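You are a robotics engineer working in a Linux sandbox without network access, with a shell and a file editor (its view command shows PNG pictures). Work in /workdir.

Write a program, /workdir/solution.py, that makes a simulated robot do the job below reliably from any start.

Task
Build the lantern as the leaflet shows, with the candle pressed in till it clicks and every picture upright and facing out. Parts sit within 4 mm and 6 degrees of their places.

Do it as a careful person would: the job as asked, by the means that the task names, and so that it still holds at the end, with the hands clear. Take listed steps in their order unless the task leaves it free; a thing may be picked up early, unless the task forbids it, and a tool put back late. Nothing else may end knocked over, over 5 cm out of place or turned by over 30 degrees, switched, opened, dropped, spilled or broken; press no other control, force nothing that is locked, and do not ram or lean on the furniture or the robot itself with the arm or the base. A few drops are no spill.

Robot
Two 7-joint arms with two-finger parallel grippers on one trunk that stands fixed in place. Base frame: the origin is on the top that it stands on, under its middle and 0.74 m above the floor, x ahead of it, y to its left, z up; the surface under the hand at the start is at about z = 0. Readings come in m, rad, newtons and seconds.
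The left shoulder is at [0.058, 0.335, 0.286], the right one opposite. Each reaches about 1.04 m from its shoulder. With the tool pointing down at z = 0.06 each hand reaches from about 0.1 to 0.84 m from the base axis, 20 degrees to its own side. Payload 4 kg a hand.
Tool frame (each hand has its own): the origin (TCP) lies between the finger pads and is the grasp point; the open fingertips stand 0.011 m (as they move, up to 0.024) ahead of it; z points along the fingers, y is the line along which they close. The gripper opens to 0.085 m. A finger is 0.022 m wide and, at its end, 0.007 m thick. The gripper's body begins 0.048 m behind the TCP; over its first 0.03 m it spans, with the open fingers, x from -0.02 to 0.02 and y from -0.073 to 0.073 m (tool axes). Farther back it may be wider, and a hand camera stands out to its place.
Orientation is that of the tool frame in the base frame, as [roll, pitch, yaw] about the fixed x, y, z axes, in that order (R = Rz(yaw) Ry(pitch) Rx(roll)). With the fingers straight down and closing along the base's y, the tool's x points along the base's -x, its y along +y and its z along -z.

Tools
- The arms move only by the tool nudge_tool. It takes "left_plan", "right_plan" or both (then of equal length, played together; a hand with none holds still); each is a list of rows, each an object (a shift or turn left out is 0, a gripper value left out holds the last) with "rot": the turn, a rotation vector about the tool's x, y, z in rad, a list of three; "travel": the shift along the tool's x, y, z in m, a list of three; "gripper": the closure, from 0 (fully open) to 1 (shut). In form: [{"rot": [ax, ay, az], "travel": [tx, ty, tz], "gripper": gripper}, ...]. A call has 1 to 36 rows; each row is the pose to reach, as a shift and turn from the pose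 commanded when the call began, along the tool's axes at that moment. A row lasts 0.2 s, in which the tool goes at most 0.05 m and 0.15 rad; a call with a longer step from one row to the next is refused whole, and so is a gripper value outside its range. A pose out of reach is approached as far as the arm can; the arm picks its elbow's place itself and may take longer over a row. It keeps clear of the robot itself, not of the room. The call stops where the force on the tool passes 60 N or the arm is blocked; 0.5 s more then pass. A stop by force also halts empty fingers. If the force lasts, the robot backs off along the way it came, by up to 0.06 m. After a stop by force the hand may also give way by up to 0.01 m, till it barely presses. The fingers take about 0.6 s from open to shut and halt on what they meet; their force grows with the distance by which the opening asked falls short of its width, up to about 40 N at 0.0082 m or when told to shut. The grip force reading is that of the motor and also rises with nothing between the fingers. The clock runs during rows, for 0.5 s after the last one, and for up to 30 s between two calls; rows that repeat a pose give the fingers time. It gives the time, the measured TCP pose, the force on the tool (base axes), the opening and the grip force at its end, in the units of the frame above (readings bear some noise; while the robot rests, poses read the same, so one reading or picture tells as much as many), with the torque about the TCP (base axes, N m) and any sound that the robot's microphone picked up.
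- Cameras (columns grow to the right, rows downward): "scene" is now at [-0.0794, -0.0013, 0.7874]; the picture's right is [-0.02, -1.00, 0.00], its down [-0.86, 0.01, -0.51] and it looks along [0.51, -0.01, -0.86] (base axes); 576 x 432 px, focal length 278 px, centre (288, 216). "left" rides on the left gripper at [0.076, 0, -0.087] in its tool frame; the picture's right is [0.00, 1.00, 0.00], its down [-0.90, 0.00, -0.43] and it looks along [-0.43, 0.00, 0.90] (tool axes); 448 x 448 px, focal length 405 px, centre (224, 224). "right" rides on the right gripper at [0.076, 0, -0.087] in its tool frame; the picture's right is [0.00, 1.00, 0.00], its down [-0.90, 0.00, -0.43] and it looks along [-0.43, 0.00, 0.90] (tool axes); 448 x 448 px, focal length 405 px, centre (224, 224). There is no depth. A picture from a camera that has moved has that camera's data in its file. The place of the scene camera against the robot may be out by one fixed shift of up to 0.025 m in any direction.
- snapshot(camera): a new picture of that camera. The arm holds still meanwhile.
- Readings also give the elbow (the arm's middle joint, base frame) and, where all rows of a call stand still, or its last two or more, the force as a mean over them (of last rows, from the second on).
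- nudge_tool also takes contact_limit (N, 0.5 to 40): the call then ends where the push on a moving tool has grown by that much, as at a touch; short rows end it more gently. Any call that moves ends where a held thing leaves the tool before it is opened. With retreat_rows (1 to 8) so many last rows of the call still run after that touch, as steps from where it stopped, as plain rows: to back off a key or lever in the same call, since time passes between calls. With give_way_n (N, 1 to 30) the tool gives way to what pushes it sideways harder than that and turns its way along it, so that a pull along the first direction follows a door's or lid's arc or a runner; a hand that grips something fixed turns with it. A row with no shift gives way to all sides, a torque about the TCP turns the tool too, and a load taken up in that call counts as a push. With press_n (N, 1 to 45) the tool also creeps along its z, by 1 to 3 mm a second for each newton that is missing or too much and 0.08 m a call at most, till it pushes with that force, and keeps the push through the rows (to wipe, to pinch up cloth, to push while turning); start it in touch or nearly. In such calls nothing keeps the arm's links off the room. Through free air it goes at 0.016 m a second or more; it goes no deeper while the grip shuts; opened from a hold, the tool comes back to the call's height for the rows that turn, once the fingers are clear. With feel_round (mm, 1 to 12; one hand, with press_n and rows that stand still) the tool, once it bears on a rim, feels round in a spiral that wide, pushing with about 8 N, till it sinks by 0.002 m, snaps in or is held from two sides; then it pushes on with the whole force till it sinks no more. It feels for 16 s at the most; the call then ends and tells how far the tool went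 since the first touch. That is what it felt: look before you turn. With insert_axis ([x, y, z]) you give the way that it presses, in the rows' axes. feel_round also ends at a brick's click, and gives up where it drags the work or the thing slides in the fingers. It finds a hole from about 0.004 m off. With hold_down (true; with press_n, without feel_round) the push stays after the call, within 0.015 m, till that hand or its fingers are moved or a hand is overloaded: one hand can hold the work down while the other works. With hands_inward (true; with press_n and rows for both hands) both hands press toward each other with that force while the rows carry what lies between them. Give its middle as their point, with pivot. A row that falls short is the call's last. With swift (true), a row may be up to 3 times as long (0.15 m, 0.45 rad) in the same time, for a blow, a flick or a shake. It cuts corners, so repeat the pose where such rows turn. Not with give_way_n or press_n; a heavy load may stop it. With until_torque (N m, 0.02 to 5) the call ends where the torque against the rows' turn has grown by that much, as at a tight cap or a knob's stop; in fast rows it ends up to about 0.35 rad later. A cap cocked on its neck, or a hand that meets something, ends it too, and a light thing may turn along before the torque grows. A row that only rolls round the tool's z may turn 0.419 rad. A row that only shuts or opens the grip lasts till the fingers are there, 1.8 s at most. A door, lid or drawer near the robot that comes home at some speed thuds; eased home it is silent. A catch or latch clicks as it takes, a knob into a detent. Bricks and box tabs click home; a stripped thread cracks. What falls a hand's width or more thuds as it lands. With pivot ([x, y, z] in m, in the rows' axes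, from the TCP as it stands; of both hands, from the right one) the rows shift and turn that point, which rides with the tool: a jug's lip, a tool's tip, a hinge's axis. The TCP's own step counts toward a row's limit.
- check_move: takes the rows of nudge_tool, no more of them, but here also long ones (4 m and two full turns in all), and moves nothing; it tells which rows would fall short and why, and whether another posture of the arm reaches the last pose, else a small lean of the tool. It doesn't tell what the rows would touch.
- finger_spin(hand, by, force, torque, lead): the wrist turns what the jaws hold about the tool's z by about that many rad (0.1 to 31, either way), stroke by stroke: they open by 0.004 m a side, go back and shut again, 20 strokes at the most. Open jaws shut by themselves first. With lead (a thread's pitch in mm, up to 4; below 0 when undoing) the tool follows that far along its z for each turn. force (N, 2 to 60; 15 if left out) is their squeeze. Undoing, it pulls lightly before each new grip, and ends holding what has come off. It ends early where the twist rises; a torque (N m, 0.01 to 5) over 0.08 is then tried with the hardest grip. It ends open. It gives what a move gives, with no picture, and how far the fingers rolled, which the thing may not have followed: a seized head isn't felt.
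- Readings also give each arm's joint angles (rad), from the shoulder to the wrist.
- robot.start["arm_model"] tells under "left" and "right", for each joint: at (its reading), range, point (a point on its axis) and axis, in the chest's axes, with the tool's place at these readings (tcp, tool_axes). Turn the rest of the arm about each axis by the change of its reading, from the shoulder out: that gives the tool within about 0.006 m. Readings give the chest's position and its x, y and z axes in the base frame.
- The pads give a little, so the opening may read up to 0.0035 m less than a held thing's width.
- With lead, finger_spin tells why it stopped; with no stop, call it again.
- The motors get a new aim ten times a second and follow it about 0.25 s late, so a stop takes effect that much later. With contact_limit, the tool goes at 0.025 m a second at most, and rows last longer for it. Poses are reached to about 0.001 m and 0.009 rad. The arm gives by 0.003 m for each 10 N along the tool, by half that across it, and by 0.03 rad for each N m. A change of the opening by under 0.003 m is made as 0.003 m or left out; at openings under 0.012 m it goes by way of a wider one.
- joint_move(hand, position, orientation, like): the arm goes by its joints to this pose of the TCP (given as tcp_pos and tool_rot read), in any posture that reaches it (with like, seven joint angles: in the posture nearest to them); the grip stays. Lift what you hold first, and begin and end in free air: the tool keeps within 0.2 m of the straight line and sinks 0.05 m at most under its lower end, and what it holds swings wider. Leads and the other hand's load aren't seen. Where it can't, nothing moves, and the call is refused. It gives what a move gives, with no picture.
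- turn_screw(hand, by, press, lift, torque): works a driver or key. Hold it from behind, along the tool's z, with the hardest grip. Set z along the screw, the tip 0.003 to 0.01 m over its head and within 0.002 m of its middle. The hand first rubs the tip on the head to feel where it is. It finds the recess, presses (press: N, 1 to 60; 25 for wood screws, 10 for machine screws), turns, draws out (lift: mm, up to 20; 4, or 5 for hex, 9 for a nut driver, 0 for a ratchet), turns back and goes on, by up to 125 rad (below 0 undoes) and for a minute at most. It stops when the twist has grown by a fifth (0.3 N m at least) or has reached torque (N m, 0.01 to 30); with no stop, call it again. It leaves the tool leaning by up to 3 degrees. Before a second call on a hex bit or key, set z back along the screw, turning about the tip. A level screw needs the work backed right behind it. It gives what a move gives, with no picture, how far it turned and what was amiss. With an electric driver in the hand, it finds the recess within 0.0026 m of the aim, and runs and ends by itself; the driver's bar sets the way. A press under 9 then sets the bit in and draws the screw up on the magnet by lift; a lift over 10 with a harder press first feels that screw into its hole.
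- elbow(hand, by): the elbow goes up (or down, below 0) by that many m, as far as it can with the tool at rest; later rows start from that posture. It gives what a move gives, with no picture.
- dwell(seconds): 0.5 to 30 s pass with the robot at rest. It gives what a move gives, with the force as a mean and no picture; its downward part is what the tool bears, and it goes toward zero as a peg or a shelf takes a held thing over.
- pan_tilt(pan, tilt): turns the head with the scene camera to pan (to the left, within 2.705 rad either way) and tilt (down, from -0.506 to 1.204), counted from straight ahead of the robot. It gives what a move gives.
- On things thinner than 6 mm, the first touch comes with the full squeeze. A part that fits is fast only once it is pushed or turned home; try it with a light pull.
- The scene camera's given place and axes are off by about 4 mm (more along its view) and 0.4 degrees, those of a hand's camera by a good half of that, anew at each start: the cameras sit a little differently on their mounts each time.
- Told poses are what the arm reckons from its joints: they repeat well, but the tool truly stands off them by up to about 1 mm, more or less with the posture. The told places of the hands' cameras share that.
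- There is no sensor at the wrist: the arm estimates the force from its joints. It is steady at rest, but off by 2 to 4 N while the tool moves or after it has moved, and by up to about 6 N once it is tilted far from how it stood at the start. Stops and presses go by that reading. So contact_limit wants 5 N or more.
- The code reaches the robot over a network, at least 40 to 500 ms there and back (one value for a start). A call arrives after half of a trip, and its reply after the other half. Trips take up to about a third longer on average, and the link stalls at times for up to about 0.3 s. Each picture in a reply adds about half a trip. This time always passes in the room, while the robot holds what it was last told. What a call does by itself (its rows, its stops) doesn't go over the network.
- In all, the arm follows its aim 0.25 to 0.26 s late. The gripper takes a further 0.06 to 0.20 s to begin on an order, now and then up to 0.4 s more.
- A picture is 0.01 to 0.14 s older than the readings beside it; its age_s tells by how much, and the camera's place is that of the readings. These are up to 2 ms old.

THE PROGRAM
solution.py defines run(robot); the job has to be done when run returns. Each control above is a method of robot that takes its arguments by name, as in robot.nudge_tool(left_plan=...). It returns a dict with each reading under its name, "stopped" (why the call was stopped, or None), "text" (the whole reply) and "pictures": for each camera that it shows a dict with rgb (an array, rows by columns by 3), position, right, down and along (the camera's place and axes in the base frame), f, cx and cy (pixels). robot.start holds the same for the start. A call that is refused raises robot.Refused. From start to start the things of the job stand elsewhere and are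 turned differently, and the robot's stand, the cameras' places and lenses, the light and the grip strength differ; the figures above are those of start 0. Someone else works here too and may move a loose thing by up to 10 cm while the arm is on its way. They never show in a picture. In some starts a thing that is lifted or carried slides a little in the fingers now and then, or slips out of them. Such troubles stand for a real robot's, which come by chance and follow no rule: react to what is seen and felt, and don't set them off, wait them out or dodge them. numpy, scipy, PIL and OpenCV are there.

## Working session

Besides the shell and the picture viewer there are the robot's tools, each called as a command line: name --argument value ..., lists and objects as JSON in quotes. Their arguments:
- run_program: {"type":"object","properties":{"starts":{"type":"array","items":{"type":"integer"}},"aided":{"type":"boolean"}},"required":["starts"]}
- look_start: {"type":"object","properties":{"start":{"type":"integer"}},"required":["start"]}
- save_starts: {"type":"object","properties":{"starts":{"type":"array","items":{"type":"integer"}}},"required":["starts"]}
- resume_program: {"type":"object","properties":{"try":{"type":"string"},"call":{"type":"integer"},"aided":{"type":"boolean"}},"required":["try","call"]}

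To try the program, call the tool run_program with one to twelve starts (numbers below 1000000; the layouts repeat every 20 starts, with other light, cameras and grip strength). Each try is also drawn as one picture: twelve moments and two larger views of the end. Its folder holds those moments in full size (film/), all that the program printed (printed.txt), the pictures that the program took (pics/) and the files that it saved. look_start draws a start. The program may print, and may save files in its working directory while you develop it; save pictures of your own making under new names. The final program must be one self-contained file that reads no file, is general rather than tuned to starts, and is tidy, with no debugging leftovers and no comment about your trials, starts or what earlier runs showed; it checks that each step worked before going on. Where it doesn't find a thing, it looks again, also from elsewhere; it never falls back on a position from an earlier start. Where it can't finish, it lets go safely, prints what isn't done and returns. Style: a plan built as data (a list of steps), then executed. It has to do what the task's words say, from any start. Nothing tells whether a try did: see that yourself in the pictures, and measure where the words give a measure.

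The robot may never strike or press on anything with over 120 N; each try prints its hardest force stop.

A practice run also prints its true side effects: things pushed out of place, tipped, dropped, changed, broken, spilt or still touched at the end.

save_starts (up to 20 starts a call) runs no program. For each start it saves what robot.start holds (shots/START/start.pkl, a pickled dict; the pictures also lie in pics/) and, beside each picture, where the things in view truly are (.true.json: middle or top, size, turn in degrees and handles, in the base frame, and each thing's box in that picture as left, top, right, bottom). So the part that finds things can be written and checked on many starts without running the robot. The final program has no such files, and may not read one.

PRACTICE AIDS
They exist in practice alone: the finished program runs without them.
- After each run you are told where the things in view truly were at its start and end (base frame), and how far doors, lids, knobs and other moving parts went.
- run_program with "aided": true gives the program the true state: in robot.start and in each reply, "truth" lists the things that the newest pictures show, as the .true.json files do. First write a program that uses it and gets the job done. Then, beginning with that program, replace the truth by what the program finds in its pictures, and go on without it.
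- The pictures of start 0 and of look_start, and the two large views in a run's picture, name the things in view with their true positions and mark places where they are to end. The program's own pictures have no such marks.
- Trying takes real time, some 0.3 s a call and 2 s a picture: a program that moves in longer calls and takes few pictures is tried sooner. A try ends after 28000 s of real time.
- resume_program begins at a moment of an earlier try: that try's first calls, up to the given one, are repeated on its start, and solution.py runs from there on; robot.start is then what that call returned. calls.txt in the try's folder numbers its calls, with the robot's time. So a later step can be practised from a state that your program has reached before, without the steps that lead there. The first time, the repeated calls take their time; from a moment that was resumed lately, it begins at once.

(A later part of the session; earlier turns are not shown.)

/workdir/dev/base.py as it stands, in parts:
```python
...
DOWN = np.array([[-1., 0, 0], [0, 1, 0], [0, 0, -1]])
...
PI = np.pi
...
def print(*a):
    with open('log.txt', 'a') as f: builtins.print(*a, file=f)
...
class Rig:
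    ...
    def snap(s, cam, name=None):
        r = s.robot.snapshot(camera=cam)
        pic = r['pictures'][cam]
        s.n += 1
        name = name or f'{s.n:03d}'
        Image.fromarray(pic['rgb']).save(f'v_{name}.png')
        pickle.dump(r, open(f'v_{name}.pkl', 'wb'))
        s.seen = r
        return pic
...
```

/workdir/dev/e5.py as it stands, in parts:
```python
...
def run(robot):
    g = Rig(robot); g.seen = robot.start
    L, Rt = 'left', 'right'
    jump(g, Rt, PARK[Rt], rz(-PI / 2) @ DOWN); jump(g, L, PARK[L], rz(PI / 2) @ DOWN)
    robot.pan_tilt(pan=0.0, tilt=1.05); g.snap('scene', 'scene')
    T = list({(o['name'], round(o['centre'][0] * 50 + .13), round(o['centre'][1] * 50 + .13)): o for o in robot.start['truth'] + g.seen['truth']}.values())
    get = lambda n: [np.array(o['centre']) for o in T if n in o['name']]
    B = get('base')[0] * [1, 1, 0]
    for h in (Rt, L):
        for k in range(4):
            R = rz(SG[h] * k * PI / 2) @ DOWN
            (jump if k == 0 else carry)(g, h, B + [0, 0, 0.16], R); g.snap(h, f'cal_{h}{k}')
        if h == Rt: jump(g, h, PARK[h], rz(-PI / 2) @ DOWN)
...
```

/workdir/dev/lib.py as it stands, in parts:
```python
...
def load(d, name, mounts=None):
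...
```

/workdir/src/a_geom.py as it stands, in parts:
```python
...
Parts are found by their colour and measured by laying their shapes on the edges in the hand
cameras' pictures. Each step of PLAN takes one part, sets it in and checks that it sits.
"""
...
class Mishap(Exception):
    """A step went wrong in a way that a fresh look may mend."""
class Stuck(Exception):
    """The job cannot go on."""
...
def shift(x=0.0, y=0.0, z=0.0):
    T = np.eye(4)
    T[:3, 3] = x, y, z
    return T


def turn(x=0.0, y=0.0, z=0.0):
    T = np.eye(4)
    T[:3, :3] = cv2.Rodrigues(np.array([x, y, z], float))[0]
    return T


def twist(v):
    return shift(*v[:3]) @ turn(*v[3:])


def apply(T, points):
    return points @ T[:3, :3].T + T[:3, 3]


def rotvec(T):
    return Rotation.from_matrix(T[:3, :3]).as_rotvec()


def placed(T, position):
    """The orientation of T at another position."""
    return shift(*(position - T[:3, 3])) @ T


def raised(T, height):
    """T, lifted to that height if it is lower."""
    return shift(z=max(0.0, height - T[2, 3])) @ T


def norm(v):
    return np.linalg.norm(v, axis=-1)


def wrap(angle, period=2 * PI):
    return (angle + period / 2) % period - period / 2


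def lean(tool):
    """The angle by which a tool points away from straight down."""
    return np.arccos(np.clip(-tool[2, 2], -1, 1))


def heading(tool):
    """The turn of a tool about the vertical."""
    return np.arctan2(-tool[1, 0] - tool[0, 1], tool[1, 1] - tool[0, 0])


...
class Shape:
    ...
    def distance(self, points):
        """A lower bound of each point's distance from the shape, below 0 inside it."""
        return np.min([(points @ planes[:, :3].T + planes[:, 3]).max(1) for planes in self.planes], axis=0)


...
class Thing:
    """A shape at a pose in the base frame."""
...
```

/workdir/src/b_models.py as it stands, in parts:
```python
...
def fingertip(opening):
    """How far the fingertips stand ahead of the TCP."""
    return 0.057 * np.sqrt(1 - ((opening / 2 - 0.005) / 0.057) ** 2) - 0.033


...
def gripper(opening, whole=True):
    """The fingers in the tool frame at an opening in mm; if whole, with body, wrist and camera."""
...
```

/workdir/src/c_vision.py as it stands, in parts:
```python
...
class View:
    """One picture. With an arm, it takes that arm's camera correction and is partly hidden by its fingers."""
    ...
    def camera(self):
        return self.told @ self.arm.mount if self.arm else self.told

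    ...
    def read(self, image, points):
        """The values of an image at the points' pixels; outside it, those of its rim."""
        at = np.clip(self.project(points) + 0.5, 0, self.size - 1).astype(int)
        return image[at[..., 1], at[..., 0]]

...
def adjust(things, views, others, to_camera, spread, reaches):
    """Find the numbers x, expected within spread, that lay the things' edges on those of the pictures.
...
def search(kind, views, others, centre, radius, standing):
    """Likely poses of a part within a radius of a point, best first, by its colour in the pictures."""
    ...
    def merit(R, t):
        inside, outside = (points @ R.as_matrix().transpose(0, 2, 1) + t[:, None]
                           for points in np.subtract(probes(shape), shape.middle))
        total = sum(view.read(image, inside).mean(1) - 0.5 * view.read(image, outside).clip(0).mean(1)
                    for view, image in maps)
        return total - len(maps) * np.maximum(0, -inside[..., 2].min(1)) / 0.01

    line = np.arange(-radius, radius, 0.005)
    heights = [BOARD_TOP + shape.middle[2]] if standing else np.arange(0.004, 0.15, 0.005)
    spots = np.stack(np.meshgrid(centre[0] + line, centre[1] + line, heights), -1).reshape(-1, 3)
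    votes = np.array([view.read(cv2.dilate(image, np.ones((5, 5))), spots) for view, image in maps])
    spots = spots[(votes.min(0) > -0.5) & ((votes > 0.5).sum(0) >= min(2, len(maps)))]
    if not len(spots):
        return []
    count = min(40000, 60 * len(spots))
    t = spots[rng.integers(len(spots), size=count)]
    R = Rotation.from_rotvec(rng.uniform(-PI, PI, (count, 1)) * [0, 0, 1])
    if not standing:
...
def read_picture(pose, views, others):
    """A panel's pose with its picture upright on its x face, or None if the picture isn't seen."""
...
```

View /workdir/tmp/z.png

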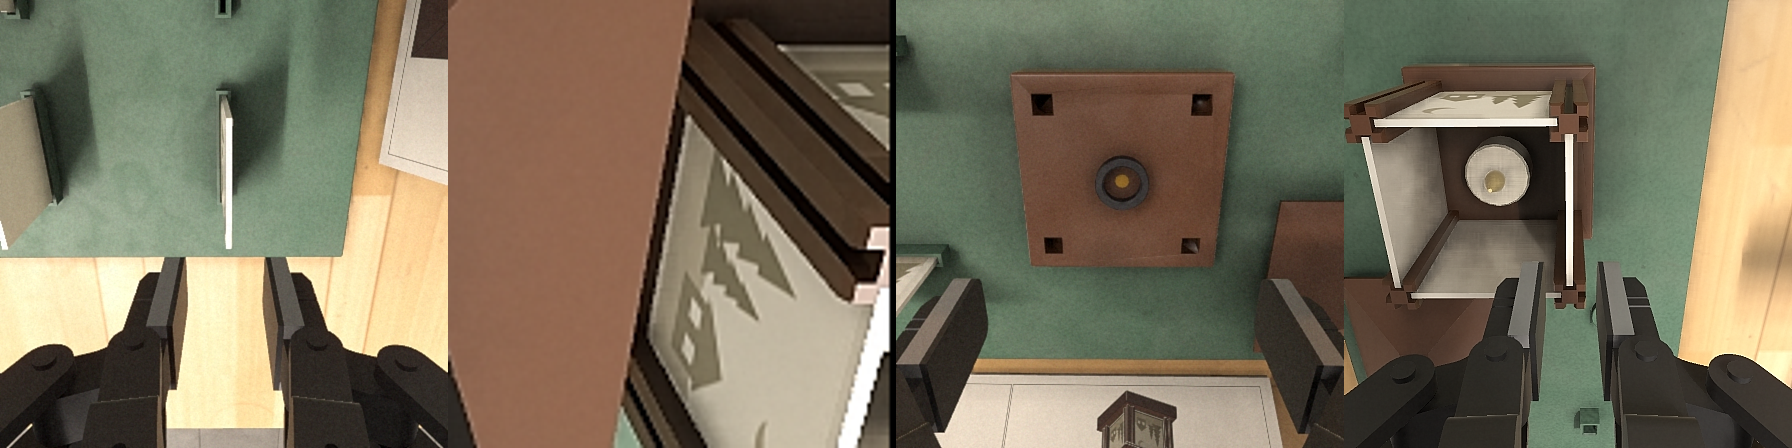

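```bash
cd /workdir; python - <<'EOF'
import pickle, numpy as np
r=pickle.load(open('shots/0/start.pkl','rb'))
print(r['arm_model']['left']['range'], r['arm_model']['right']['range']); print([k for k in r]); print(r['chest axes'])
EOF
cat > src/d_arm.py <<'EOF'


# ---------------------------------------------------------------- moving

TRAVEL = 0.26
PARKS = {"left": (0.38, 0.26, 0.30), "right": (0.30, -0.58, 0.30)}
EYE, GAZE = np.array([0.076, 0.0, -0.087]), np.array([-0.43, 0.0, 0.903])


class Link:
    """The line to the robot; it keeps the last readings and what has been heard."""

    def __init__(self, robot):
        self.robot, self.readings, self.clicked = robot, robot.start, False

    def call(self, control, **arguments):
        try:
            reply = getattr(self.robot, control)(**arguments)
        except self.robot.Refused as refusal:
            raise Mishap(f"{control} was refused: {refusal}") from refusal
        if "left_tcp_pos" in reply:
            self.readings = reply
        heard = [line for line in reply["text"].splitlines() if line.startswith("heard")]
        self.clicked |= any("snap" in line or "click" in line for line in heard)
        return reply


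class Arm:
    """One arm with its gripper and camera."""

    def __init__(self, link, name):
        self.link, self.name, self.side = link, name, 1 if name == "left" else -1
        start = link.robot.start
        model = {key: np.array(start["arm_model"][name][key], float)
                 for key in ("at", "range", "point", "axis", "tcp", "tool_axes")}
        chest = shift(*start["chest position"]) @ turn(*rotvec(np.array(start["chest axes"]).T))
        self.rest, self.limits = model["at"], model["range"]
        self.points = apply(chest, model["point"])
        self.axes = model["axis"] @ chest[:3, :3].T / norm(model["axis"])[:, None]
        self.rest_tool = chest @ shift(*model["tcp"]) @ turn(*rotvec(model["tool_axes"].T))
        self.aim = self.tool            # its orientation is the one last commanded
        self.mount = np.eye(4)          # the camera's true pose against its told one
        self.held = self.grasp = None   # the part in the hand, and its pose in the tool frame
        self.held_width = 0.0

    @property
    def tool(self):
        readings = self.link.readings
        angles = Rotation.from_euler("xyz", readings[self.name + "_tool_rot"])
        return shift(*readings[self.name + "_tcp_pos"]) @ turn(*angles.as_rotvec())

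    @property
    def opening(self):
        return float(np.clip(self.link.readings[self.name + "_grip_width"], 0, 0.085))

    @property
    def hand(self):
        return Thing(gripper(round(self.opening / MM)), self.tool)

    def forward(self, angles):
        """The tool's pose and the joints' points and axes at these joint angles."""
        T, points, axes = np.eye(4), [], []
        for point, axis, angle in zip(self.points, self.axes, angles - self.rest):
            points.append(apply(T, point))
            axes.append(T[:3, :3] @ axis)
            T = T @ shift(*point) @ turn(*axis * angle) @ shift(*-point)
        return T @ self.rest_tool, np.array(points), np.array(axes)

    def swing(self, T):
        """The first and last joint's angles for a tool pose, with the elbow up."""
        x, y, _ = T[:3, 3] - 0.31 * T[:3, 2] - self.points[0]
        first = np.arctan2(-self.side * y, x)
        return first, wrap(PI - self.side * heading(T) - first)

    def posture(self, T):
        """Joint angles that reach a pose with the elbow up and not far out, or None."""
        first, last = self.swing(T)
        angles = np.array([first, 0.5, 0.0, 1.7, 0.0, 0.9, last])
        for _ in range(40):
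            tool, points, axes = self.forward(angles)
            error = np.r_[T[:3, 3] - tool[:3, 3], 0.3 * rotvec(T @ inv(tool)), -0.05 * angles[2]]
            if norm(error) < 2e-4:
                inside = (angles > self.limits[:, 0] + 0.04) & (angles < self.limits[:, 1] - 0.04)
                tucked = self.side * (points[3, 1] - points[0, 1]) < (0.08 if self.side > 0 else 0.3)
                return angles if inside.all() and abs(angles[6]) < 2.8 and tucked else None
            slopes = np.vstack([np.cross(axes, tool[:3, 3] - points).T, 0.3 * axes.T, 0.05 * np.eye(7)[2]])
            step = np.linalg.solve(slopes.T @ slopes + 1e-5 * np.eye(7), slopes.T @ error)
            angles = angles + step * min(1.0, 0.4 / np.abs(step).max())
        return None

    def reaches(self, *poses):
        return all(self.posture(T) is not None for T in poses)

    def route(self, start, goal, step):
        """Poses on the straight way to a goal, turning the way round that the wrist allows."""
        spin = self.side * (sum(self.swing(start)) - sum(self.swing(goal)))
        rest = rotvec(inv(turn(z=spin) @ start) @ goal)
        way = goal[:3, 3] - start[:3, 3]
        count = int(max(norm(way) / step, (abs(spin) + norm(rest)) / 0.13)) + 1
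        return [placed(turn(z=s * spin) @ start @ turn(*s * rest), start[:3, 3] + s * way)
                for s in np.arange(1, count + 1) / count]

    def glide(self, *goals, step=0.03, touch=None):
        """Go through the poses in straight lines. With touch, stop at that push and tell whether it came."""
        here = self.aim = placed(self.aim, self.tool[:3, 3])
        poses = []
        for goal in goals:
            poses += self.route(here, goal, step)
            here = goal
        while poses:
            rows = []
            while poses and len(rows) < 36 and (not rows or norm(rows[-1]["rot"]) < 2.2):
                here = poses.pop(0)
                move = inv(self.aim) @ here
                rows.append({"travel": move[:3, 3].tolist(), "rot": rotvec(move).tolist()})
            limit = {"contact_limit": touch} if touch else {}
            stopped = self.link.call("nudge_tool", **{self.name + "_plan": rows}, **limit)["stopped"]
            short = norm(self.tool[:3, 3] - here[:3, 3]) > 0.02 or norm(rotvec(inv(self.tool) @ here)) > 0.05
            self.aim = self.tool if stopped or short else here
            self.check_hold()
            if stopped and touch:
                return True
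            if stopped or short:
                raise Mishap(f"the {self.name} arm fell short: {stopped or 'out of reach'}")
        return False

    def slide(self, way, **options):
        """Shift the tool along the base's axes."""
        return self.glide(placed(self.aim, self.tool[:3, 3] + way), **options)

    def rise(self):
        if self.tool[2, 3] < TRAVEL - 0.02:
            self.slide([0, 0, TRAVEL - self.tool[2, 3]])

    def jump(self, T):
        """Go by the joints, high over everything, to above a pose."""
        T = raised(T, TRAVEL)
        angles = self.posture(T)
        if angles is None:
            raise Mishap(f"the {self.name} arm cannot reach there")
        self.rise()
        stopped = self.link.call("joint_move", hand=self.name, position=T[:3, 3].tolist(), like=angles.tolist(),
                                 orientation=Rotation.from_matrix(T[:3, :3]).as_euler("xyz").tolist())["stopped"]
        self.aim = self.tool if stopped else T
        self.check_hold()
        if stopped:
            raise Mishap(f"the {self.name} arm was stopped: {stopped}")

    def park(self):
        home = shift(*PARKS[self.name]) @ turn(z=self.side * PI / 2) @ DOWN
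        if norm(self.tool[:3, 3] - home[:3, 3]) > 0.01:
            self.jump(home)

    def set_opening(self, opening):
        self.link.call("nudge_tool", **{self.name + "_plan": [{"gripper": float(1 - min(opening / 0.085, 1))}]})

    def check_hold(self):
        """Keep the held part's pose up to date, and notice when it has gone."""
        part = self.held
        if part:
            part.pose = self.tool @ self.grasp
            if self.opening < 0.5 * self.held_width:
                self.held, part.lost = None, True
                raise Mishap(f"the {part.kind.name} slipped out of the {self.name} hand")

    def look(self):
        return View(self.link.call("snapshot", camera=self.name)["pictures"][self.name], self)

    def vantages(self, point, distance, count, obstacles):
        """Up to count poses, spread round a point, from which the camera looks at it."""
        poses = [shift(*point) @ turn(z=a) @ DOWN @ shift(*-EYE - distance * GAZE) for a in np.arange(12) * PI / 6]
        poses = [T for T in poses if self.reaches(T, raised(T, TRAVEL)) and Thing(gripper(85), T).gap(obstacles) > 0.015]
        poses.sort(key=lambda T: -sum(self.swing(T)))
        return [poses[i] for i in sorted({k * len(poses) // count for k in range(count)})] if poses else []

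    def look_from(self, poses):
        """Pictures from these poses, with the fingers wide open."""
        views = []
        if poses:
            self.jump(poses[0])
            if self.opening < 0.08:
                self.set_opening(0.085)
        for T in poses:
            self.glide(T, step=0.04)
            views.append(self.look())
        return views
EOF
cat > src/e_job.py <<'EOF'


# ---------------------------------------------------------------- the job

@dataclass(eq=False)
class Part(Thing):
    """A part of the kit, as far as it is known."""
    kind: Kind = None
    source: np.ndarray = None   # where it was last taken from
    lost: bool = False
    oriented: bool = True       # false for a panel whose picture has not been seen


@dataclass
class Step:
    """Set a part of a kind into its seat, which is given in the frame of the lantern's base."""
    name: str
    kind: str
    seat: np.ndarray


@dataclass
class Choice:
    """Which arm takes a part by which grip and, for a final grip, the seat turned to suit it."""
    arm: Arm
    grip: Grip
    seat: np.ndarray


def corner(x, y):
    return shift(x * HOLE * MM, y * HOLE * MM, 0.008)


def wall(facing):
    return turn(z=facing) @ shift(HOLE * MM, 0, 0.026)


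PLAN = [
    Step("candle", "candle", shift(z=0.027)),
    Step("front right post", "post", corner(-1, -1)),
    Step("back right post", "post", corner(1, -1)),
    Step("front left post", "post", corner(-1, 1)),
    Step("back left post", "post", corner(1, 1)),
    Step("back panel", "panel", wall(0)),
    Step("left panel", "panel", wall(PI / 2)),
    Step("right panel", "panel", wall(-PI / 2)),
    Step("front panel", "panel", wall(PI)),
    Step("roof", "roof", shift(z=0.108)),
]

ATTEMPTS = 6
HOVER = 0.013
APPROACH = 0.055
GOOD_FIT = 0.4
TRIAL_OFFSETS = [(0, 0), (0, 0), (1, 0), (-1, 0), (0, 1), (0, -1)]
MEETING_POINTS = [(0.40, -0.05, 0.25), (0.40, -0.15, 0.25), (0.42, 0.03, 0.25)]


def level(T, period):
    """A standing thing's pose, flat on the board and turned as little as its symmetry allows."""
    return shift(T[0, 3], T[1, 3], BOARD_TOP) @ turn(z=wrap(np.arctan2(T[1, 0], T[0, 0]), period))


def likenesses(kind, standing):
    """Changes of pose that a part's outline hardly shows."""
    about = shift(*kind.shape.middle)
    spins = [turn(z=a) for a in np.arange(4) * PI / 8] if kind.name == "post" else [np.eye(4)]
    tip = {"post": PI, "candle": PI, "panel": PI / 2}.get(kind.name)
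    tips = [np.eye(4)] + ([about @ turn(x=tip) @ inv(about)] if tip and not standing else [])
    return [a @ b for a in tips for b in spins]


def recognise(kind, views, others, centre, radius, standing):
    """The pose of a part of that kind near a point, if the pictures show one."""
    tilt = 0.03 if kind.name == "panel" else 0.003
    spread = [0.004, 0.004, 0.0005, tilt, tilt, 0.1] if standing else [0.004] * 3 + [0.1] * 3
    tried, best, found = [], GOOD_FIT, None
    for guess in search(kind, views, others, centre, radius, standing):
        marks = apply(guess, kind.shape.skin)
        if len(tried) == 5 or any(np.abs(kind.shape.distance(apply(inv(T), marks))).max() < 0.004 for T in tried):
            continue
        tried.append(guess)
        for likeness in likenesses(kind, standing):
            pose = guess @ likeness
            for reaches in ((6, 4, 3), (3, 2)):
                hiding = others + ([Thing(kind.holder, pose)] if standing and kind.holder else [])
                frame = pose if standing else pose @ shift(*kind.shape.middle)
                move, share = fit([Thing(kind.shape, pose)], views, hiding, frame, spread, reaches)
                pose = move @ pose
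            if share > best:
                best, found = share, pose
    return found


class Builder:
    """Knows where everything is, and carries out the steps."""

    def __init__(self, robot):
        self.link = Link(robot)
        self.arms = [Arm(self.link, "right"), Arm(self.link, "left")]
        self.board = self.base = None
        self.fixtures, self.loose, self.built = [], [], []

    # ------------------------------------------------------------ what stands where

    def things(self, *without):
        every = [self.base, *self.built, *self.loose, *self.fixtures]
        return [t for t in every if t and t not in without and not getattr(t, "lost", False)]

    def other(self, arm):
        return self.arms[1 - self.arms.index(arm)]

    def scenery(self, arm, *without):
        """What may hide a part from this arm's camera."""
        return self.things(*without) + [self.other(arm).hand]

    def obstacles(self, arm, *without):
        """What this arm has to keep away from, but for the ground."""
        giver = [self.other(arm).hand] if self.other(arm).held else []
        return self.things(*without) + giver + [Thing(LEAFLET_ZONE, self.board.pose)]

    def look_round(self, point, distance, count=3, arm=None):
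        """Pictures of a point from several sides, by the given arm or else the better placed one."""
        arms = [arm] if arm else sorted(self.arms, key=lambda a: -a.side * (point[1] + 0.1))
        options = [(a, a.vantages(point, distance, count, self.obstacles(a))) for a in arms]
        arm, poses = max(options, key=lambda option: len(option[1]))
        if not self.other(arm).held:
            self.other(arm).park()
        return arm.look_from(poses)

    def find_board(self):
        """The kit board and the likely places of the lantern's base, from the head camera."""
        for pan, tilt in ((0.0, 1.05), (0.4, 0.95), (-0.4, 0.95), (0.0, 0.75)):
            self.link.call("pan_tilt", pan=pan, tilt=tilt)
            view = View(self.link.call("snapshot", camera="scene")["pictures"]["scene"])
            green = cv2.morphologyEx(np.uint8(view.colours["green"]), cv2.MORPH_OPEN, np.ones((3, 3)))
            for outline in cv2.findContours(green, cv2.RETR_EXTERNAL, cv2.CHAIN_APPROX_NONE)[0]:
                rim = np.float32(view.ground(outline[:, 0], BOARD_TOP)[:, :2])
                centre, (length, width), angle = cv2.minAreaRect(rim)
                if abs(min(length, width) - 0.30) < 0.06 and abs(max(length, width) - 0.76) < 0.12:
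                    yaw = wrap(np.radians(angle) + PI / 2 * (length > width), PI)
                    self.board = Thing(BOARD, shift(*centre) @ turn(z=yaw))
                    guesses = search(KINDS["base"], [view], [], centre, 0.42, True)
                    guesses = [T[:3, 3] for T in guesses if BOARD.distance(apply(inv(self.board.pose), T[:3, 3:].T)) < 0.02]
                    return guesses + [self.board.middle]
        raise Stuck("the kit board is not in sight")

    def find_base(self, guesses, arm):
        """Look at the likely places till the base is there."""
        seen = []
        for guess in guesses:
            if all(norm(guess - place) > 0.06 for place in seen):
                seen.append(guess)
                views = self.look_round(guess, 0.32, 1, arm)
                pose = recognise(KINDS["base"], views, [], guess, 0.12, True) if views else None
                if pose is not None:
                    self.base = Thing(BASE, level(pose, PI / 2), "brown")
                    return
        raise Stuck("the lantern's base is not in sight")

    def calibrate(self, arm):
        """Find how a hand camera sits on its mount, from pictures of the base from four sides."""
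        views = self.look_round(apply(self.base.pose, np.array([0, 0, 0.026])), 0.24, 4, arm)
        frame = self.base.pose
        spread = [0.003] * 3 + [0.005] * 3 + [0.01, 0.01, 0.0002, 0.0005, 0.0005, 0.05]
        x, share = adjust([self.base], views, [], lambda x, view: inv(view.told @ twist(x[:6])) @ frame @ twist(x[6:])
                          @ inv(frame), spread, (16, 10, 6, 4, 3, 2, 2))
        if share < GOOD_FIT or len(views) < 3:
            raise Mishap("the base was not where it had been")
        arm.mount, self.base.pose = twist(x[:6]), level(frame @ twist(x[6:]), PI / 2)

    def survey(self):
        """Find the board, the base and every part."""
        for arm in self.arms:
            arm.park()
        self.base, self.fixtures, self.loose = None, [], []
        self.find_base(self.find_board(), self.arms[0])
        views = []
        for arm in self.arms:
            self.calibrate(arm)
            views += self.look_round(apply(self.board.pose, np.array([0, 0.2 * arm.side, 0.03])), 0.45, 3, arm)
        spread = [0.02, 0.02, 0.0005, 0.001, 0.001, 0.03]
        move, share = fit([self.board], views, [], self.board.pose, spread, (40, 20, 10, 5, 3))
        if share > GOOD_FIT:
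            self.board.pose = move @ self.board.pose
        for kind in list(KINDS.values())[1:]:
            for _ in range(kind.count):
                pose = recognise(kind, views, self.things(), self.board.middle, 0.45, True)
                part = Part(kind.shape, self.board.pose, kind.colour, kind, lost=pose is None)
                self.loose.append(part)
                if pose is not None:
                    self.note(part, pose, views)
                    if kind.holder:
                        self.fixtures.append(Thing(kind.holder, level(pose, 2 * PI)))

    def note(self, part, pose, views):
        """Take down a part's pose; for a panel, also which way its picture stands."""
        if part.kind.name == "panel":
            upright = read_picture(pose, views, self.things(part) + [arm.hand for arm in self.arms if arm.held])
            part.oriented = upright is not None
            pose = upright if part.oriented else pose
        if part.kind.name == "candle":
            lying = abs(pose[2, 2]) < 0.95
            pose = pose @ turn(z=np.arctan2(pose[2, 1], pose[2, 0]) if lying else np.arctan2(pose[0, 1], pose[0, 0]))
        part.pose, part.lost = pose, False

    def find_again(self, part, step):
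        """Look for a part round its last known place, then all over the table."""
        sweep = [apply(self.board.pose, np.array([x, y, 0])) for x in (0, -0.12) for y in (0, -0.3, 0.3)]
        for place in [part.middle * [1, 1, 0], *sweep]:
            views = self.look_round(place + [0, 0, 0.02], 0.45)
            self.follow_base(views)
            others = self.things(part)
            pose = recognise(part.kind, views, others, place, 0.25, False) if views else None
            if pose is not None:
                middle = apply(pose, part.shape.middle)
                views += self.look_round(middle, 0.28)
                pose = recognise(part.kind, views[-3:], others, middle, 0.03, False)
            if pose is not None:
                self.note(part, pose, views)
                return
        raise Stuck(f"the {part.kind.name} is nowhere in sight")

    def follow_base(self, views, *hiding):
        """Measure the base, with all that is built on it, anew. Tells whether the pictures show it."""
        lantern = [self.base, *self.built]
        others = self.things(*lantern, *hiding) + list(hiding)
        frame = level(self.base.pose, 2 * PI)
        move, share = fit(lantern, views, others, frame, [0.002, 0.002, 0.0003, 0.001, 0.001, 0.015], (8, 5, 3, 2, 2))
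        if share >= GOOD_FIT:
            self.move_lantern(level(move @ frame, 2 * PI))
        return share >= GOOD_FIT

    def move_lantern(self, pose):
        move = pose @ inv(self.base.pose)
        for thing in (self.base, *self.built):
            thing.pose = move @ thing.pose

    # ------------------------------------------------------------ choosing how to take a part

    def is_clear(self, arm, part, tool, opening, margin):
        hand = Thing(gripper(round(opening / MM)), tool)
        ground = [self.board, Thing(TABLE, np.eye(4))]
        low = hand.shape.skin[apply(tool, hand.shape.skin)[:, 2] < 0.02]
        sunk = len(low) and min(g.shape.distance(apply(inv(g.pose) @ tool, low)).min() for g in ground) < -1.5 * MM
        return not sunk and hand.gap(self.obstacles(arm, part)) > margin

    def can_take(self, arm, part, pose, grip):
        tool = pose @ grip.pose
        way = [tool @ shift(z=-back) for back in (0, 0.015, 0.035, APPROACH)]
        return (all(self.is_clear(arm, part, T, grip.opening, 0.5 * MM) for T in way)
                and self.is_clear(arm, part, tool, grip.width, 0.0)
                and arm.reaches(tool, way[-1], raised(way[-1], TRAVEL), raised(tool, 0.22)))

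    def can_set(self, arm, part, seat, grip):
        tool = self.base.pose @ seat @ grip.pose
        return self.is_clear(arm, part, tool, grip.opening, 2 * MM) and arm.reaches(tool, raised(tool, TRAVEL))

    def final_choice(self, part, pose, step, arms):
        """The easiest way to take a part so that it can be set in at once, or None."""
        options = []
        for arm, grip, angle in itertools.product(arms, part.kind.grips, part.kind.turns):
            seat = step.seat @ turn(z=angle)
            start, end = pose @ grip.pose, self.base.pose @ seat @ grip.pose
            if grip.final and lean(start) < 1.1:
                wrists = np.array([arm.swing(start)[1], arm.swing(end)[1]])
                inward = end[:3, 0] @ (self.base.middle - end[:3, 3])
                cost = (4 * (lean(start) + lean(end)) + 0.1 * np.abs(wrists).sum() + 0.1 * np.ptp(wrists)
                        - 10 * inward - 2 * arm.side * (start[1, 3] + 0.05))
                options.append((cost, Choice(arm, grip, seat)))
        takes = lru_cache(maxsize=None)(lambda arm, grip: self.can_take(arm, part, pose, grip))
        return next((c for _, c in sorted(options, key=lambda option: option[0])
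                     if takes(c.arm, c.grip) and self.can_set(c.arm, part, c.seat, c.grip)), None)

    def meeting(self, giver, part, grasp, step):
        """A pose in which one hand can hold a part out to the other, or None."""
        options = []
        for point, yaw in itertools.product(MEETING_POINTS, np.arange(8) * PI / 4):
            pose = shift(*point) @ turn(z=yaw)
            tool = pose @ inv(grasp)
            if tool[1, 2] * giver.side < -0.4:
                options.append((tool[1, 2] * giver.side - 0.5 * tool[0, 2], tool, pose))
        for _, tool, pose in sorted(options, key=lambda option: option[0]):
            if giver.reaches(tool, tool @ shift(z=-0.08)):
                return tool
        return None

    def passing_choice(self, part, step):
        """The easiest way to take a part that lies badly, to pass it to the other hand, or None."""
        options = [(grip.cost + lean(tool) + 0.05 * abs(arm.swing(tool)[1]) - arm.side * (tool[1, 3] + 0.05), arm, grip)
                   for arm in self.arms for grip in part.kind.grips for tool in [part.pose @ grip.pose]
                   if not grip.final and lean(tool) < 1.0]
        return next((Choice(arm, grip, None) for _, arm, grip in sorted(options, key=lambda option: option[0])
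                     if self.can_take(arm, part, part.pose, grip)
                     and self.meeting(arm, part, inv(grip.pose), step) is not None), None)

    # ------------------------------------------------------------ handling a part

    def take(self, part, arm, grip):
        """Look at a part from close by, and close the fingers on it."""
        giver = self.other(arm)
        if not giver.held:
            giver.park()
        above = part.pose @ grip.pose @ shift(z=-APPROACH)
        arm.jump(above)
        arm.set_opening(grip.opening)
        arm.glide(above)
        spread = [0.0015, 0.0015, 0.0005, 0.005, 0.005, 0.02]
        move, share = fit([part], [arm.look()], self.scenery(arm, part), shift(*part.middle), spread, (6, 4, 3, 2))
        if share < GOOD_FIT:
            part.lost = not giver.held
            raise Mishap(f"the {part.kind.name} is not where it was")
        part.pose = move @ part.pose
        tool = part.pose @ grip.pose
        arm.glide(tool @ shift(z=-0.03))
        arm.glide(tool, step=0.005, touch=10)
        if norm(arm.tool[:3, 3] - tool[:3, 3]) < 0.004:
            arm.set_opening(0.0)
        if arm.opening < 0.001 or abs(arm.opening - grip.width) > 0.004:
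            arm.set_opening(grip.opening)
            arm.glide(arm.tool @ shift(z=-APPROACH))
            part.lost = not giver.held
            raise Mishap(f"the fingers missed the {part.kind.name}")
        off = inv(arm.tool) @ tool
        arm.grasp = shift(off[0, 3], 0, off[2, 3]) @ turn(y=rotvec(off)[1]) @ inv(grip.pose)
        arm.held, arm.held_width = part, arm.opening

    def measure_grasp(self, arm, view):
        """Measure how the held part sits in the fingers; it may have slid."""
        part, tool = arm.held, arm.tool
        others, results = self.scenery(arm, part), []
        for slide in np.array([0, 3, 6, 9, 12, 16, 20, -3, -6, -10]) * MM:
            guess = Thing(part.shape, shift(z=-slide) @ tool @ arm.grasp)
            spread = [0.0005, 0.0003, 0.002, 0.005, 0.005, 0.01]
            move, share = fit([guess], [view], others, tool, spread, (5, 3, 2))
            results.append((share - abs(slide), move @ guess.pose))
        share, pose = max(results, key=lambda result: result[0])
        if share > 0.3:
            part.pose, arm.grasp = pose, inv(tool) @ pose
        return share > 0.3

    def lift(self, arm, height):
        """Draw the held part out of whatever it stands in, and lift its foot to a height."""
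        part = arm.held
        axis = part.pose[:3, 2] if part.pose[2, 2] > 0.98 else np.array([0, 0, 1.0])
        arm.slide(0.025 * axis, step=0.01)
        arm.slide([0, 0, max(0.0, height - apply(part.pose, part.shape.skin)[:, 2].min())])

    def pass_over(self, part, step, giver):
        """Hold the part upright and let the other hand take it by its top."""
        taker = self.other(giver)
        self.lift(giver, 0.2)
        for _ in range(3):
            tool = self.meeting(giver, part, giver.grasp, step)
            if tool is None:
                break
            taker.park()
            giver.jump(tool)
            views = self.look_round(part.middle, 0.3, 3, taker)
            pose = recognise(part.kind, views, [giver.hand], part.middle, 0.03, False)
        raise Mishap(f"the hands could not pass the {part.kind.name} over")
EOF
echo
```

```text
[[-3.05433, 3.05433], [-2.19911, 2.19911], [-3.05433, 3.05433], [0.03491, 2.53073], [-3.05433, 3.05433], [-2.04204, 2.04204], [-3.05433, 3.05433]] [[-3.05433, 3.05433], [-2.19911, 2.19911], [-3.05433, 3.05433], [0.03491, 2.53073], [-3.05433, 3.05433], [-2.04204, 2.04204], [-3.05433, 3.05433]]
['stopped', 'text', 'time_s', 'left_tcp_pos', 'left_tool_rot', 'left_wrist_force', 'left_ft_torque', 'left_grip_width', 'left_grasp_force', 'left_joint angles', 'left_elbow', 'right_tcp_pos', 'right_tool_rot', 'right_wrist_force', 'right_ft_torque', 'right_grip_width', 'right_grasp_force', 'right_joint angles', 'right_elbow', 'chest position', 'chest axes', 'head pan, tilt', 'pictures', 'arm_model']
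[[1.0, 0.0004, 0.0], [-0.0004, 1.0, 0.0], [0.0, 0.0, 1.0]]
```

```bash
cd /workdir; python - <<'EOF'
s=open('src/e_job.py').read()
s=s[:s.index("    def lift(self, arm, height):")]
s=s.replace("""        arm.jump(above)
        arm.set_opening(grip.opening)""","""        arm.jump(shift(z=0.06) @ above)
        arm.set_opening(grip.opening)""")
s=s.replace("""        arm.held, arm.held_width = part, arm.opening
""","""        arm.held, arm.held_width = part, arm.opening
        part.source = part.home if giver.held else part.pose
""")
s=s.replace("""    source: np.ndarray = None   # where it was last taken from
""","""    home: np.ndarray = None     # where it stood in the kit
    source: np.ndarray = None   # where the hand that holds it can put it back
""")
s=s.replace("""                    self.note(part, pose, views)
                    if kind.holder:""","""                    self.note(part, pose, views)
                    part.home = part.pose
                    if kind.holder:""")
s=s.replace("def meeting(self, giver, part, grasp, step):","def meeting(self, giver, grasp):").replace("self.meeting(arm, part, inv(grip.pose), step)","self.meeting(arm, inv(grip.pose))").replace("def passing_choice(self, part, step):","def passing_choice(self, part):")
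s=s.replace("""            pose = shift(*point) @ turn(z=yaw)
            tool = pose @ inv(grasp)
            if tool[1, 2] * giver.side < -0.4:
                options.append((tool[1, 2] * giver.side - 0.5 * tool[0, 2], tool, pose))
        for _, tool, pose in sorted(options, key=lambda option: option[0]):
            if giver.reaches(tool, tool @ shift(z=-0.08)):
                return tool
        return None
""","""            tool = shift(*point) @ turn(z=yaw) @ inv(grasp)
            if tool[1, 2] * giver.side < -0.4:
                options.append((tool[1, 2] * giver.side - 0.5 * tool[0, 2], tool))
        return next((tool for _, tool in sorted(options, key=lambda option: option[0])
                     if giver.reaches(tool, tool @ shift(z=-0.08))), None)
""")
s=s.replace("def final_choice(self, part, pose, step, arms):","def final_choice(self, part, step, arms):").replace("start, end = pose @ grip.pose,","start, end = part.pose @ grip.pose,").replace("self.can_take(arm, part, pose, grip))","self.can_take(arm, part, grip))").replace("self.can_take(arm, part, part.pose, grip)","self.can_take(arm, part, grip)").replace("""    def can_take(self, arm, part, pose, grip):
        tool = pose @ grip.pose""","""    def can_take(self, arm, part, grip):
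        tool = part.pose @ grip.pose""")
s=s.replace("def find_again(self, part, step):","def find_again(self, part):")
s=s.replace("""    def move_lantern(self, pose):""","""    def find_lantern(self, arm):
        \"\"\"Look for the base with this arm, when it is no longer where it stood.\"\"\"
        old = self.base.pose
        for place in (self.base.middle, *(apply(self.board.pose, np.array([0, y, 0])) for y in (-0.2, 0.2))):
            self.other(arm).park()
            views = self.look_round(place, 0.42, 3, arm)
            for guess in [old, *search(KINDS["base"], views, self.things(self.base, *self.built), place, 0.2, True)[:8]]:
                self.move_lantern(level(guess, PI / 2))
                if self.follow_base(views) and self.follow_base(views):
                    return arm.park()
            self.move_lantern(old)
        raise Stuck("the lantern's base is no longer in sight")

    def move_lantern(self, pose):""")
s+='''    def draw_out(self, arm):
        """Lift the part just taken out of whatever it stands in."""
        axis = arm.held.pose[:3, 2]
        arm.slide(0.028 * (axis if axis[2] > 0.98 else np.array([0, 0, 1])), step=0.01)

    def carry(self, arm, goal):
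        """Bring the held part over a tool pose, no higher than it takes to clear everything."""
        part = arm.held
        obstacles = self.obstacles(arm, part) + [self.board]
        for height in np.arange(goal[2, 3], 0.32, 0.01):
            start, end = raised(arm.aim, height), raised(goal, height)
            way = [start, *arm.route(start, end, 0.02)]
            if all(min(Thing(part.shape, T @ arm.grasp).gap(obstacles), Thing(arm.hand.shape, T).gap(obstacles)) > 0.016
                   for T in way) and arm.reaches(*way):
                arm.glide(start)
                self.measure_grasp(arm, arm.look())
                return arm.glide(end)
        return arm.jump(raised(goal, 0.32))

    def pass_over(self, part, step, giver):
        """Hold the part upright, and let the other hand take it by its top."""
        taker = self.other(giver)
        for _ in range(3):
            tool = self.meeting(giver, giver.grasp)
            if tool is None:
                break
            taker.park()
            giver.jump(tool)
            views = self.look_round(part.middle, 0.3, 3, taker)
            move, share = fit([part], views, [giver.hand], shift(*part.middle), [0.004] * 3 + [0.05] * 3, (12, 8, 5, 3, 2))
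            pose = move @ part.pose if share > 0.6 else recognise(part.kind, views, [giver.hand], part.middle, 0.04, False)
            if pose is None:
                break
            self.note(part, pose, views)
            giver.grasp = inv(giver.tool) @ part.pose
            choice = self.final_choice(part, step, [taker]) if part.oriented else None
            if choice:
                self.take(part, taker, choice.grip)
                giver.held = None
                giver.set_opening(giver.opening + 0.016)
                giver.glide(giver.aim @ shift(z=-0.08))
                giver.park()
                return choice
        raise Mishap(f"the hands could not pass the {part.kind.name} over")

    def fetch(self, part, step):
        """Get a part into a hand, in a grip from which it can be set in."""
        if not part.oriented and abs(part.pose[2, 0]) < 0.9:
            self.note(part, part.pose, self.look_round(part.middle, 0.28, 4))
        choice = part.oriented and self.final_choice(part, step, self.arms) or self.passing_choice(part)
        if not choice:
            part.lost = True
            raise Mishap(f"no hand can get at the {part.kind.name}")
        self.take(part, choice.arm, choice.grip)
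        self.draw_out(choice.arm)
        return choice if choice.grip.final else self.pass_over(part, step, choice.arm)

    def take_aim(self, arm):
        """Measure the held part and the base in one picture."""
        view = arm.look()
        self.measure_grasp(arm, view)
        return self.follow_base([view], arm.held)

    def set_in(self, part, arm, seat):
        """Carry the held part to its seat and push it in."""
        kind = part.kind

        def tool_at(height):
            return shift(z=height) @ self.base.pose @ seat @ inv(arm.grasp)

        def way_to(height, offset):
            return (self.base.pose @ seat)[:3, 3] + [*np.multiply(offset, MM), height] - part.pose[:3, 3]

        self.carry(arm, tool_at(kind.lead + HOVER))
        if not self.take_aim(arm):
            arm.park()
            self.find_lantern(self.other(arm))
            self.carry(arm, tool_at(kind.lead + HOVER))
            self.take_aim(arm)
        for offset in TRIAL_OFFSETS:
            arm.glide(tool_at(kind.lead + HOVER), step=0.02)
            self.take_aim(arm)
            if not arm.slide(way_to(kind.lead + 0.004, offset), step=0.004, touch=8):
                arm.slide(way_to(kind.lead + 0.002, offset) * [1, 1, 0] + [0, 0, -0.002], step=0.004, touch=8)
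                arm.slide([0, 0, way_to(-0.004 - 0.0003 * kind.push, offset)[2]], step=0.004, touch=kind.push)
            if -way_to(0, offset)[2] > 0.002:
                self.measure_grasp(arm, arm.look())
            if -way_to(0, offset)[2] < min(0.45 * kind.lead, 0.02) or (kind.name == "candle" and self.link.clicked):
                return
            arm.slide([0, 0, way_to(kind.lead + HOVER, offset)[2]], step=0.01)
        raise Mishap(f"the {kind.name} would not go in")

    def let_go(self, arm):
        """Open the fingers and lift them clear."""
        arm.held = None
        arm.set_opening(arm.opening + 0.014)
        arm.slide([0, 0, 0.03], step=0.01)
        arm.slide([0, 0, 0.07])

    def height_over_seat(self, part, seat, views):
        """How high the pictures show a part over its seat, or None if they don't show it there."""
        self.follow_base(views, part)
        frame, results = self.base.pose @ seat, []
        play = 0.002 if part.kind.name == "roof" else 0.0004
        for height in np.arange(0, min(part.kind.lead + 0.002, 0.025), 0.003):
            guess = Thing(part.shape, shift(z=height) @ frame)
            move, share = fit([guess], views, self.things(part), guess.pose, [play, play, 0.002, 0.01, 0.01, 0.02])
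            results.append((share - 5 * height, move @ guess.pose))
        share, pose = max(results, key=lambda result: result[0])
        off = inv(frame) @ pose
        return off[2, 3] if share > GOOD_FIT and norm(off[:2, 3]) < 0.003 and norm(rotvec(off)) < 0.05 else None

    def press(self, part, seat):
        """Press a part home with the fingertips."""
        opening = 0.016 if part.kind.name == "candle" else 0.0
        crown = self.base.pose @ seat @ shift(z=part.kind.crown + fingertip(opening))
        for arm, angle in itertools.product(self.arms, QUARTERS):
            tool = crown @ turn(z=angle) @ DOWN
            if arm.reaches(tool, raised(tool, TRAVEL)) and self.is_clear(arm, part, tool, opening, 2 * MM):
                self.other(arm).park()
                arm.jump(tool)
                arm.set_opening(opening)
                arm.glide(shift(z=0.035) @ tool)
                arm.slide([0, 0, -0.05], step=0.004, touch=part.kind.push + 8)
                return arm.rise()

    def secure(self, part, seat, views):
        """Tell whether a part sits home, after pressing it there if it stands high."""
        for pressed in (False, True):
            height = self.height_over_seat(part, seat, views)
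            if height is None:
                return False
            if height < 0.002 and (self.link.clicked or part.kind.name != "candle" or pressed):
                return True
            if not pressed:
                self.press(part, seat)
                views = self.look_round(apply(self.base.pose @ seat, part.shape.middle), 0.3)
        return False

    def put_back(self, arm):
        """Return the held part to where it came from, or else lower it till it stands on something."""
        part = arm.held
        places = [part.source @ turn(z=a) @ inv(arm.grasp) for a in QUARTERS[::2] if part.source is not None]
        places = [T for T in places if lean(T) < 1.1 and arm.reaches(T, raised(T, TRAVEL))]
        arm.rise()
        if places:
            self.carry(arm, shift(z=0.03) @ places[0])
            arm.glide(shift(z=0.03) @ places[0])
        arm.slide([0, 0, -apply(part.pose, part.shape.skin)[:, 2].min()], step=0.004, touch=8)
        part.lost = True
        self.let_go(arm)

    def clear_hands(self):
        """Put down whatever is held, and lift both hands."""
        for arm in sorted(self.arms, key=lambda a: a.held is not None):
            try:
                if arm.held:
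                    self.other(arm).park()
                    self.put_back(arm)
                arm.rise()
            except Mishap as mishap:
                print(f"While clearing the hands, {mishap}.")

    # ------------------------------------------------------------ the steps

    def place(self, part, step):
        """One go at a step. Tells whether the part sits."""
        if part.lost and part.source is not None and norm((part.pose - self.base.pose @ step.seat)[:2, 3]) < 0.02:
            if self.secure(part, step.seat, self.look_round(apply(self.base.pose @ step.seat, part.shape.middle), 0.3)):
                return True
        if part.lost:
            self.find_again(part)
        choice = self.fetch(part, step)
        arm = choice.arm
        self.set_in(part, arm, choice.seat)
        self.let_go(arm)
        aside = shift(*0.07 * (self.base.pose @ step.seat)[:3, 0] * (part.kind.name == "panel")) @ arm.aim
        if arm.reaches(aside):
            arm.glide(aside)
        part.lost = True
        return self.secure(part, choice.seat, [arm.look()])

    def perform(self, step):
        part = min((p for p in self.loose if p.kind.name == step.kind),
                   key=lambda p: (p.lost, norm(p.middle - self.base.middle)))
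        if self.persist(step.name, lambda: self.place(part, step)):
            self.loose.remove(part)
            self.built.append(Thing(part.shape, self.base.pose @ step.seat, part.colour))

    def persist(self, name, action):
        """Repeat an action till it works, clearing up after each mishap."""
        for _ in range(ATTEMPTS):
            try:
                if action():
                    return True
                print(f"{name}: it does not sit as it should.")
            except Mishap as mishap:
                print(f"{name}: {mishap}.")
            self.clear_hands()
        raise Stuck(f"{name} failed {ATTEMPTS} times")


def run(robot):
    builder, undone = Builder(robot), list(PLAN)
    try:
        builder.persist("survey", builder.survey)
        while undone:
            builder.perform(undone[0])
            undone.pop(0)
    except Stuck as reason:
        print(f"Stopped: {reason}. Not done: {', '.join(step.name for step in undone)}.")
        builder.clear_hands()
    else:
        print("The lantern is built.")
    for arm in builder.arms:
        try:
            if not arm.held:
                arm.park()
        except Mishap as mishap:
            print(f"While parking, {mishap}.")
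'''
s=s.replace("""                        self.fixtures.append(Thing(kind.holder, level(pose, 2 * PI)))
""","""                        self.fixtures.append(Thing(kind.holder, level(pose, 2 * PI)))
        return True
""")
open('src/e_job.py','w').write(s)
s=open('src/c_vision.py').read()
s=s.replace("""    heights = [BOARD_TOP + shape.middle[2]] if standing else np.arange(0.004, 0.15, 0.005)
""","""    heights = np.arange(max(0.004, centre[2] - radius), centre[2] + min(radius, 0.15), 0.005) if not standing \\
        else [BOARD_TOP + shape.middle[2]]
""")
open('src/c_vision.py','w').write(s)
EOF
cat > dev/tail.py <<'EOF'


# ======== dev only ========
import builtins, pickle, time, traceback, sys
from PIL import Image
np.set_printoptions(precision=4, suppress=True, linewidth=200)
_S = dict(n=0, t0=time.time(), truth=[], link=None)
def log(*a):
    with open('log.txt', 'a') as f: builtins.print(f"{_S['link'].readings['time_s'] if _S['link'] else 0:6.1f}", *a, file=f)
def print(*a):
    log('PRINT', *a); builtins.print(*a)
def mm(v): return np.round(np.array(v) * 1000, 1)
def desc(T): return f"{mm(T[:3, 3])} r{np.round(rotvec(T), 3)}"
_call = Link.call
def call(self, control, **k):
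    _S['link'] = self
    r = _call(self, control, **k); _S['reply'] = r
    heard = [l for l in r['text'].splitlines() if l.startswith('heard')]
    if r['stopped'] or heard: log('   ', control, str(r['stopped'])[:110], heard)
    return r
Link.call = call
_look = Arm.look
def look(self):
    v = _look(self); _S['n'] += 1; r = dict(_S['reply'])
    v.name = f"{_S['n']:03d}"; v.truth = r.get('truth', [])
    r.update(tool=self.tool, opening=self.opening, mount=self.mount, why=sys._getframe(1).f_code.co_name)
    b = _S.get('b')
    if b: r['things'] = [(next((k for k, x in KINDS.items() if x.shape is t.shape), 'fix'), t.pose) for t in b.things()]
    pickle.dump(r, open(f'v_{v.name}.pkl', 'wb')); _S['view'] = v
    return v
Arm.look = look
def tr(name, near):
    c = [o for o in getattr(_S.get('view'), 'truth', []) if name in o['name']]
    if not c: return ''
    o = min(c, key=lambda o: norm(np.array(o['centre']) - near))
    return f"| true-est {mm(np.array(o['centre']) - near)} tilt {o['tilt']} yaw {o['yaw']}"
_fit = fit
def fit(things, views, others, frame, spread, reaches=(5, 3, 2, 2)):
    move, share = _fit(things, views, others, frame, spread, reaches)
    _S.setdefault('shares', []).append(round(share, 2))
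    return move, share
def wrapm(name, after):
    f = getattr(Builder, name)
    def g(self, *a, **k):
        _S['b'] = self; _S['shares'] = []
        pre = dict(base=self.base.pose.copy() if self.base else None, grasp=a[0].grasp if a and isinstance(a[0], Arm) else None, t=time.time())
        r = f(self, *a, **k)
        after(self, r, pre, *a)
        return r
    setattr(Builder, name, g)
vn = lambda: getattr(_S.get('view'), 'name', '')
wrapm('calibrate', lambda b, r, p, arm: log('calib', arm.name, desc(arm.mount), 'base', desc(b.base.pose), tr('base', b.base.middle)))
wrapm('survey', lambda b, r, p: [log('board', desc(b.board.pose))] + [log('part', x.kind.name, desc(x.pose), 'lost' * x.lost, 'unread' * (not x.oriented)) for x in b.loose])
wrapm('follow_base', lambda b, r, p, *a: log('   base', vn(), _S['shares'], mm(b.base.pose[:2, 3] - p['base'][:2, 3]), round(rotvec(b.base.pose)[2], 4), tr('base', b.base.middle)))
wrapm('measure_grasp', lambda b, r, p, arm, v: log('   grasp', vn(), max(_S['shares']), 'foot', mm(arm.grasp[:3, 3]), 'd', mm((arm.grasp - p['grasp'])[:3, 3]), mm(rotvec(arm.grasp @ inv(p['grasp']))), tr(arm.held.kind.name, arm.held.middle)))
wrapm('take', lambda b, r, p, part, arm, grip: log('take', part.kind.name, arm.name, vn(), _S['shares'], 'head', round(heading(arm.tool), 2), 'lean', round(lean(arm.tool), 2), 'final' * grip.final, 'w', arm.opening, b.link.readings[arm.name + '_grasp_force'], desc(part.pose), tr(part.kind.name, part.middle)))
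wrapm('set_in', lambda b, r, p, part, arm, seat: log('set', part.kind.name, 'head', round(heading(arm.tool), 2), 'off', mm((part.pose - b.base.pose @ seat)[:3, 3]), 'F', b.link.readings[arm.name + '_wrist_force']))
wrapm('height_over_seat', lambda b, r, p, part, *a: log('seat', part.kind.name, vn(), _S['shares'][-9:], None if r is None else mm(r), tr(part.kind.name, part.middle)))
wrapm('find_again', lambda b, r, p, part: log('found', part.kind.name, vn(), max(_S['shares']), desc(part.pose), 'up', np.round(part.pose[:3, 2], 2), 'x', np.round(part.pose[:3, 0], 2), part.oriented, tr(part.kind.name, part.middle), round(time.time() - p['t'])))
wrapm('press', lambda b, r, p, part, *a: log('PRESSED', part.kind.name))
wrapm('put_back', lambda b, r, p, *a: log('PUT BACK'))
wrapm('find_lantern', lambda b, r, p, *a: log('LANTERN FOUND', desc(b.base.pose)))
_run = run
def run(robot):
    try: _run(robot)
    except Exception:
        log(traceback.format_exc()); builtins.print(traceback.format_exc()[-500:])
    log('real', round(time.time() - _S['t0']))
EOF
cat > mk.sh <<'EOF'
#!/bin/sh
cd /workdir; cat src/[a-e]_*.py "$@" > solution.py; python -m py_compile solution.py && wc -l solution.py
EOF
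chmod +x mk.sh; ./mk.sh dev/tail.py
```

```text
1318 solution.py
```

run_program --starts '[0]' --aided true

```text
start 0: the program ran to its end; ended at 586 s after 322 calls; force stops 0; side effects: none; picture: runs/008_start0/film.png
truly, at the start (base frame, m): grooved post middle [0.275, 0.225, 0.062], turned -90.0 degrees; grooved post middle [0.275, 0.3, 0.062], turned -90.0 degrees; grooved post middle [0.395, 0.225, 0.062], turned -90.0 degrees; grooved post middle [0.395, 0.3, 0.062], turned -90.0 degrees; picture panel middle [0.266, -0.2, 0.052], turned -90.0 degrees; picture panel middle [0.267, -0.325, 0.052], turned -90.0 degrees; picture panel middle [0.396, -0.2, 0.052], turned -90.0 degrees; picture panel middle [0.397, -0.325, 0.052], turned -90.0 degrees; lantern roof middle [0.415, 0.12, 0.042], turned -90.0 degrees; electric candle middle [0.26, 0.1, 0.035], turned -90.0 degrees; lantern leaflet middle [0.633, -0.043, 0.133], turned -89.0 degrees; lantern base middle [0.335, -0.04, 0.025], turned -90.0 degrees; lantern kit board middle [0.345, -0.04, 0.013], turned -90.0 degrees
truly, at the end (base frame, m): grooved post middle [0.293, -0.082, 0.07], turned -90.0 degrees; grooved post middle [0.293, 0.003, 0.07], turned 180.0 degrees; picture panel middle [0.292, -0.04, 0.078], turned 90.0 degrees; lantern roof middle [0.336, -0.038, 0.15], turned -90.0 degrees; lantern base middle [0.335, -0.04, 0.025], turned -90.0 degrees; lantern kit board middle [0.345, -0.04, 0.013], turned -90.0 degrees; lantern leaflet middle [0.633, -0.043, 0.133], turned -89.0 degrees
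back left post: the post slipped out of the left hand.
The lantern is built.
```

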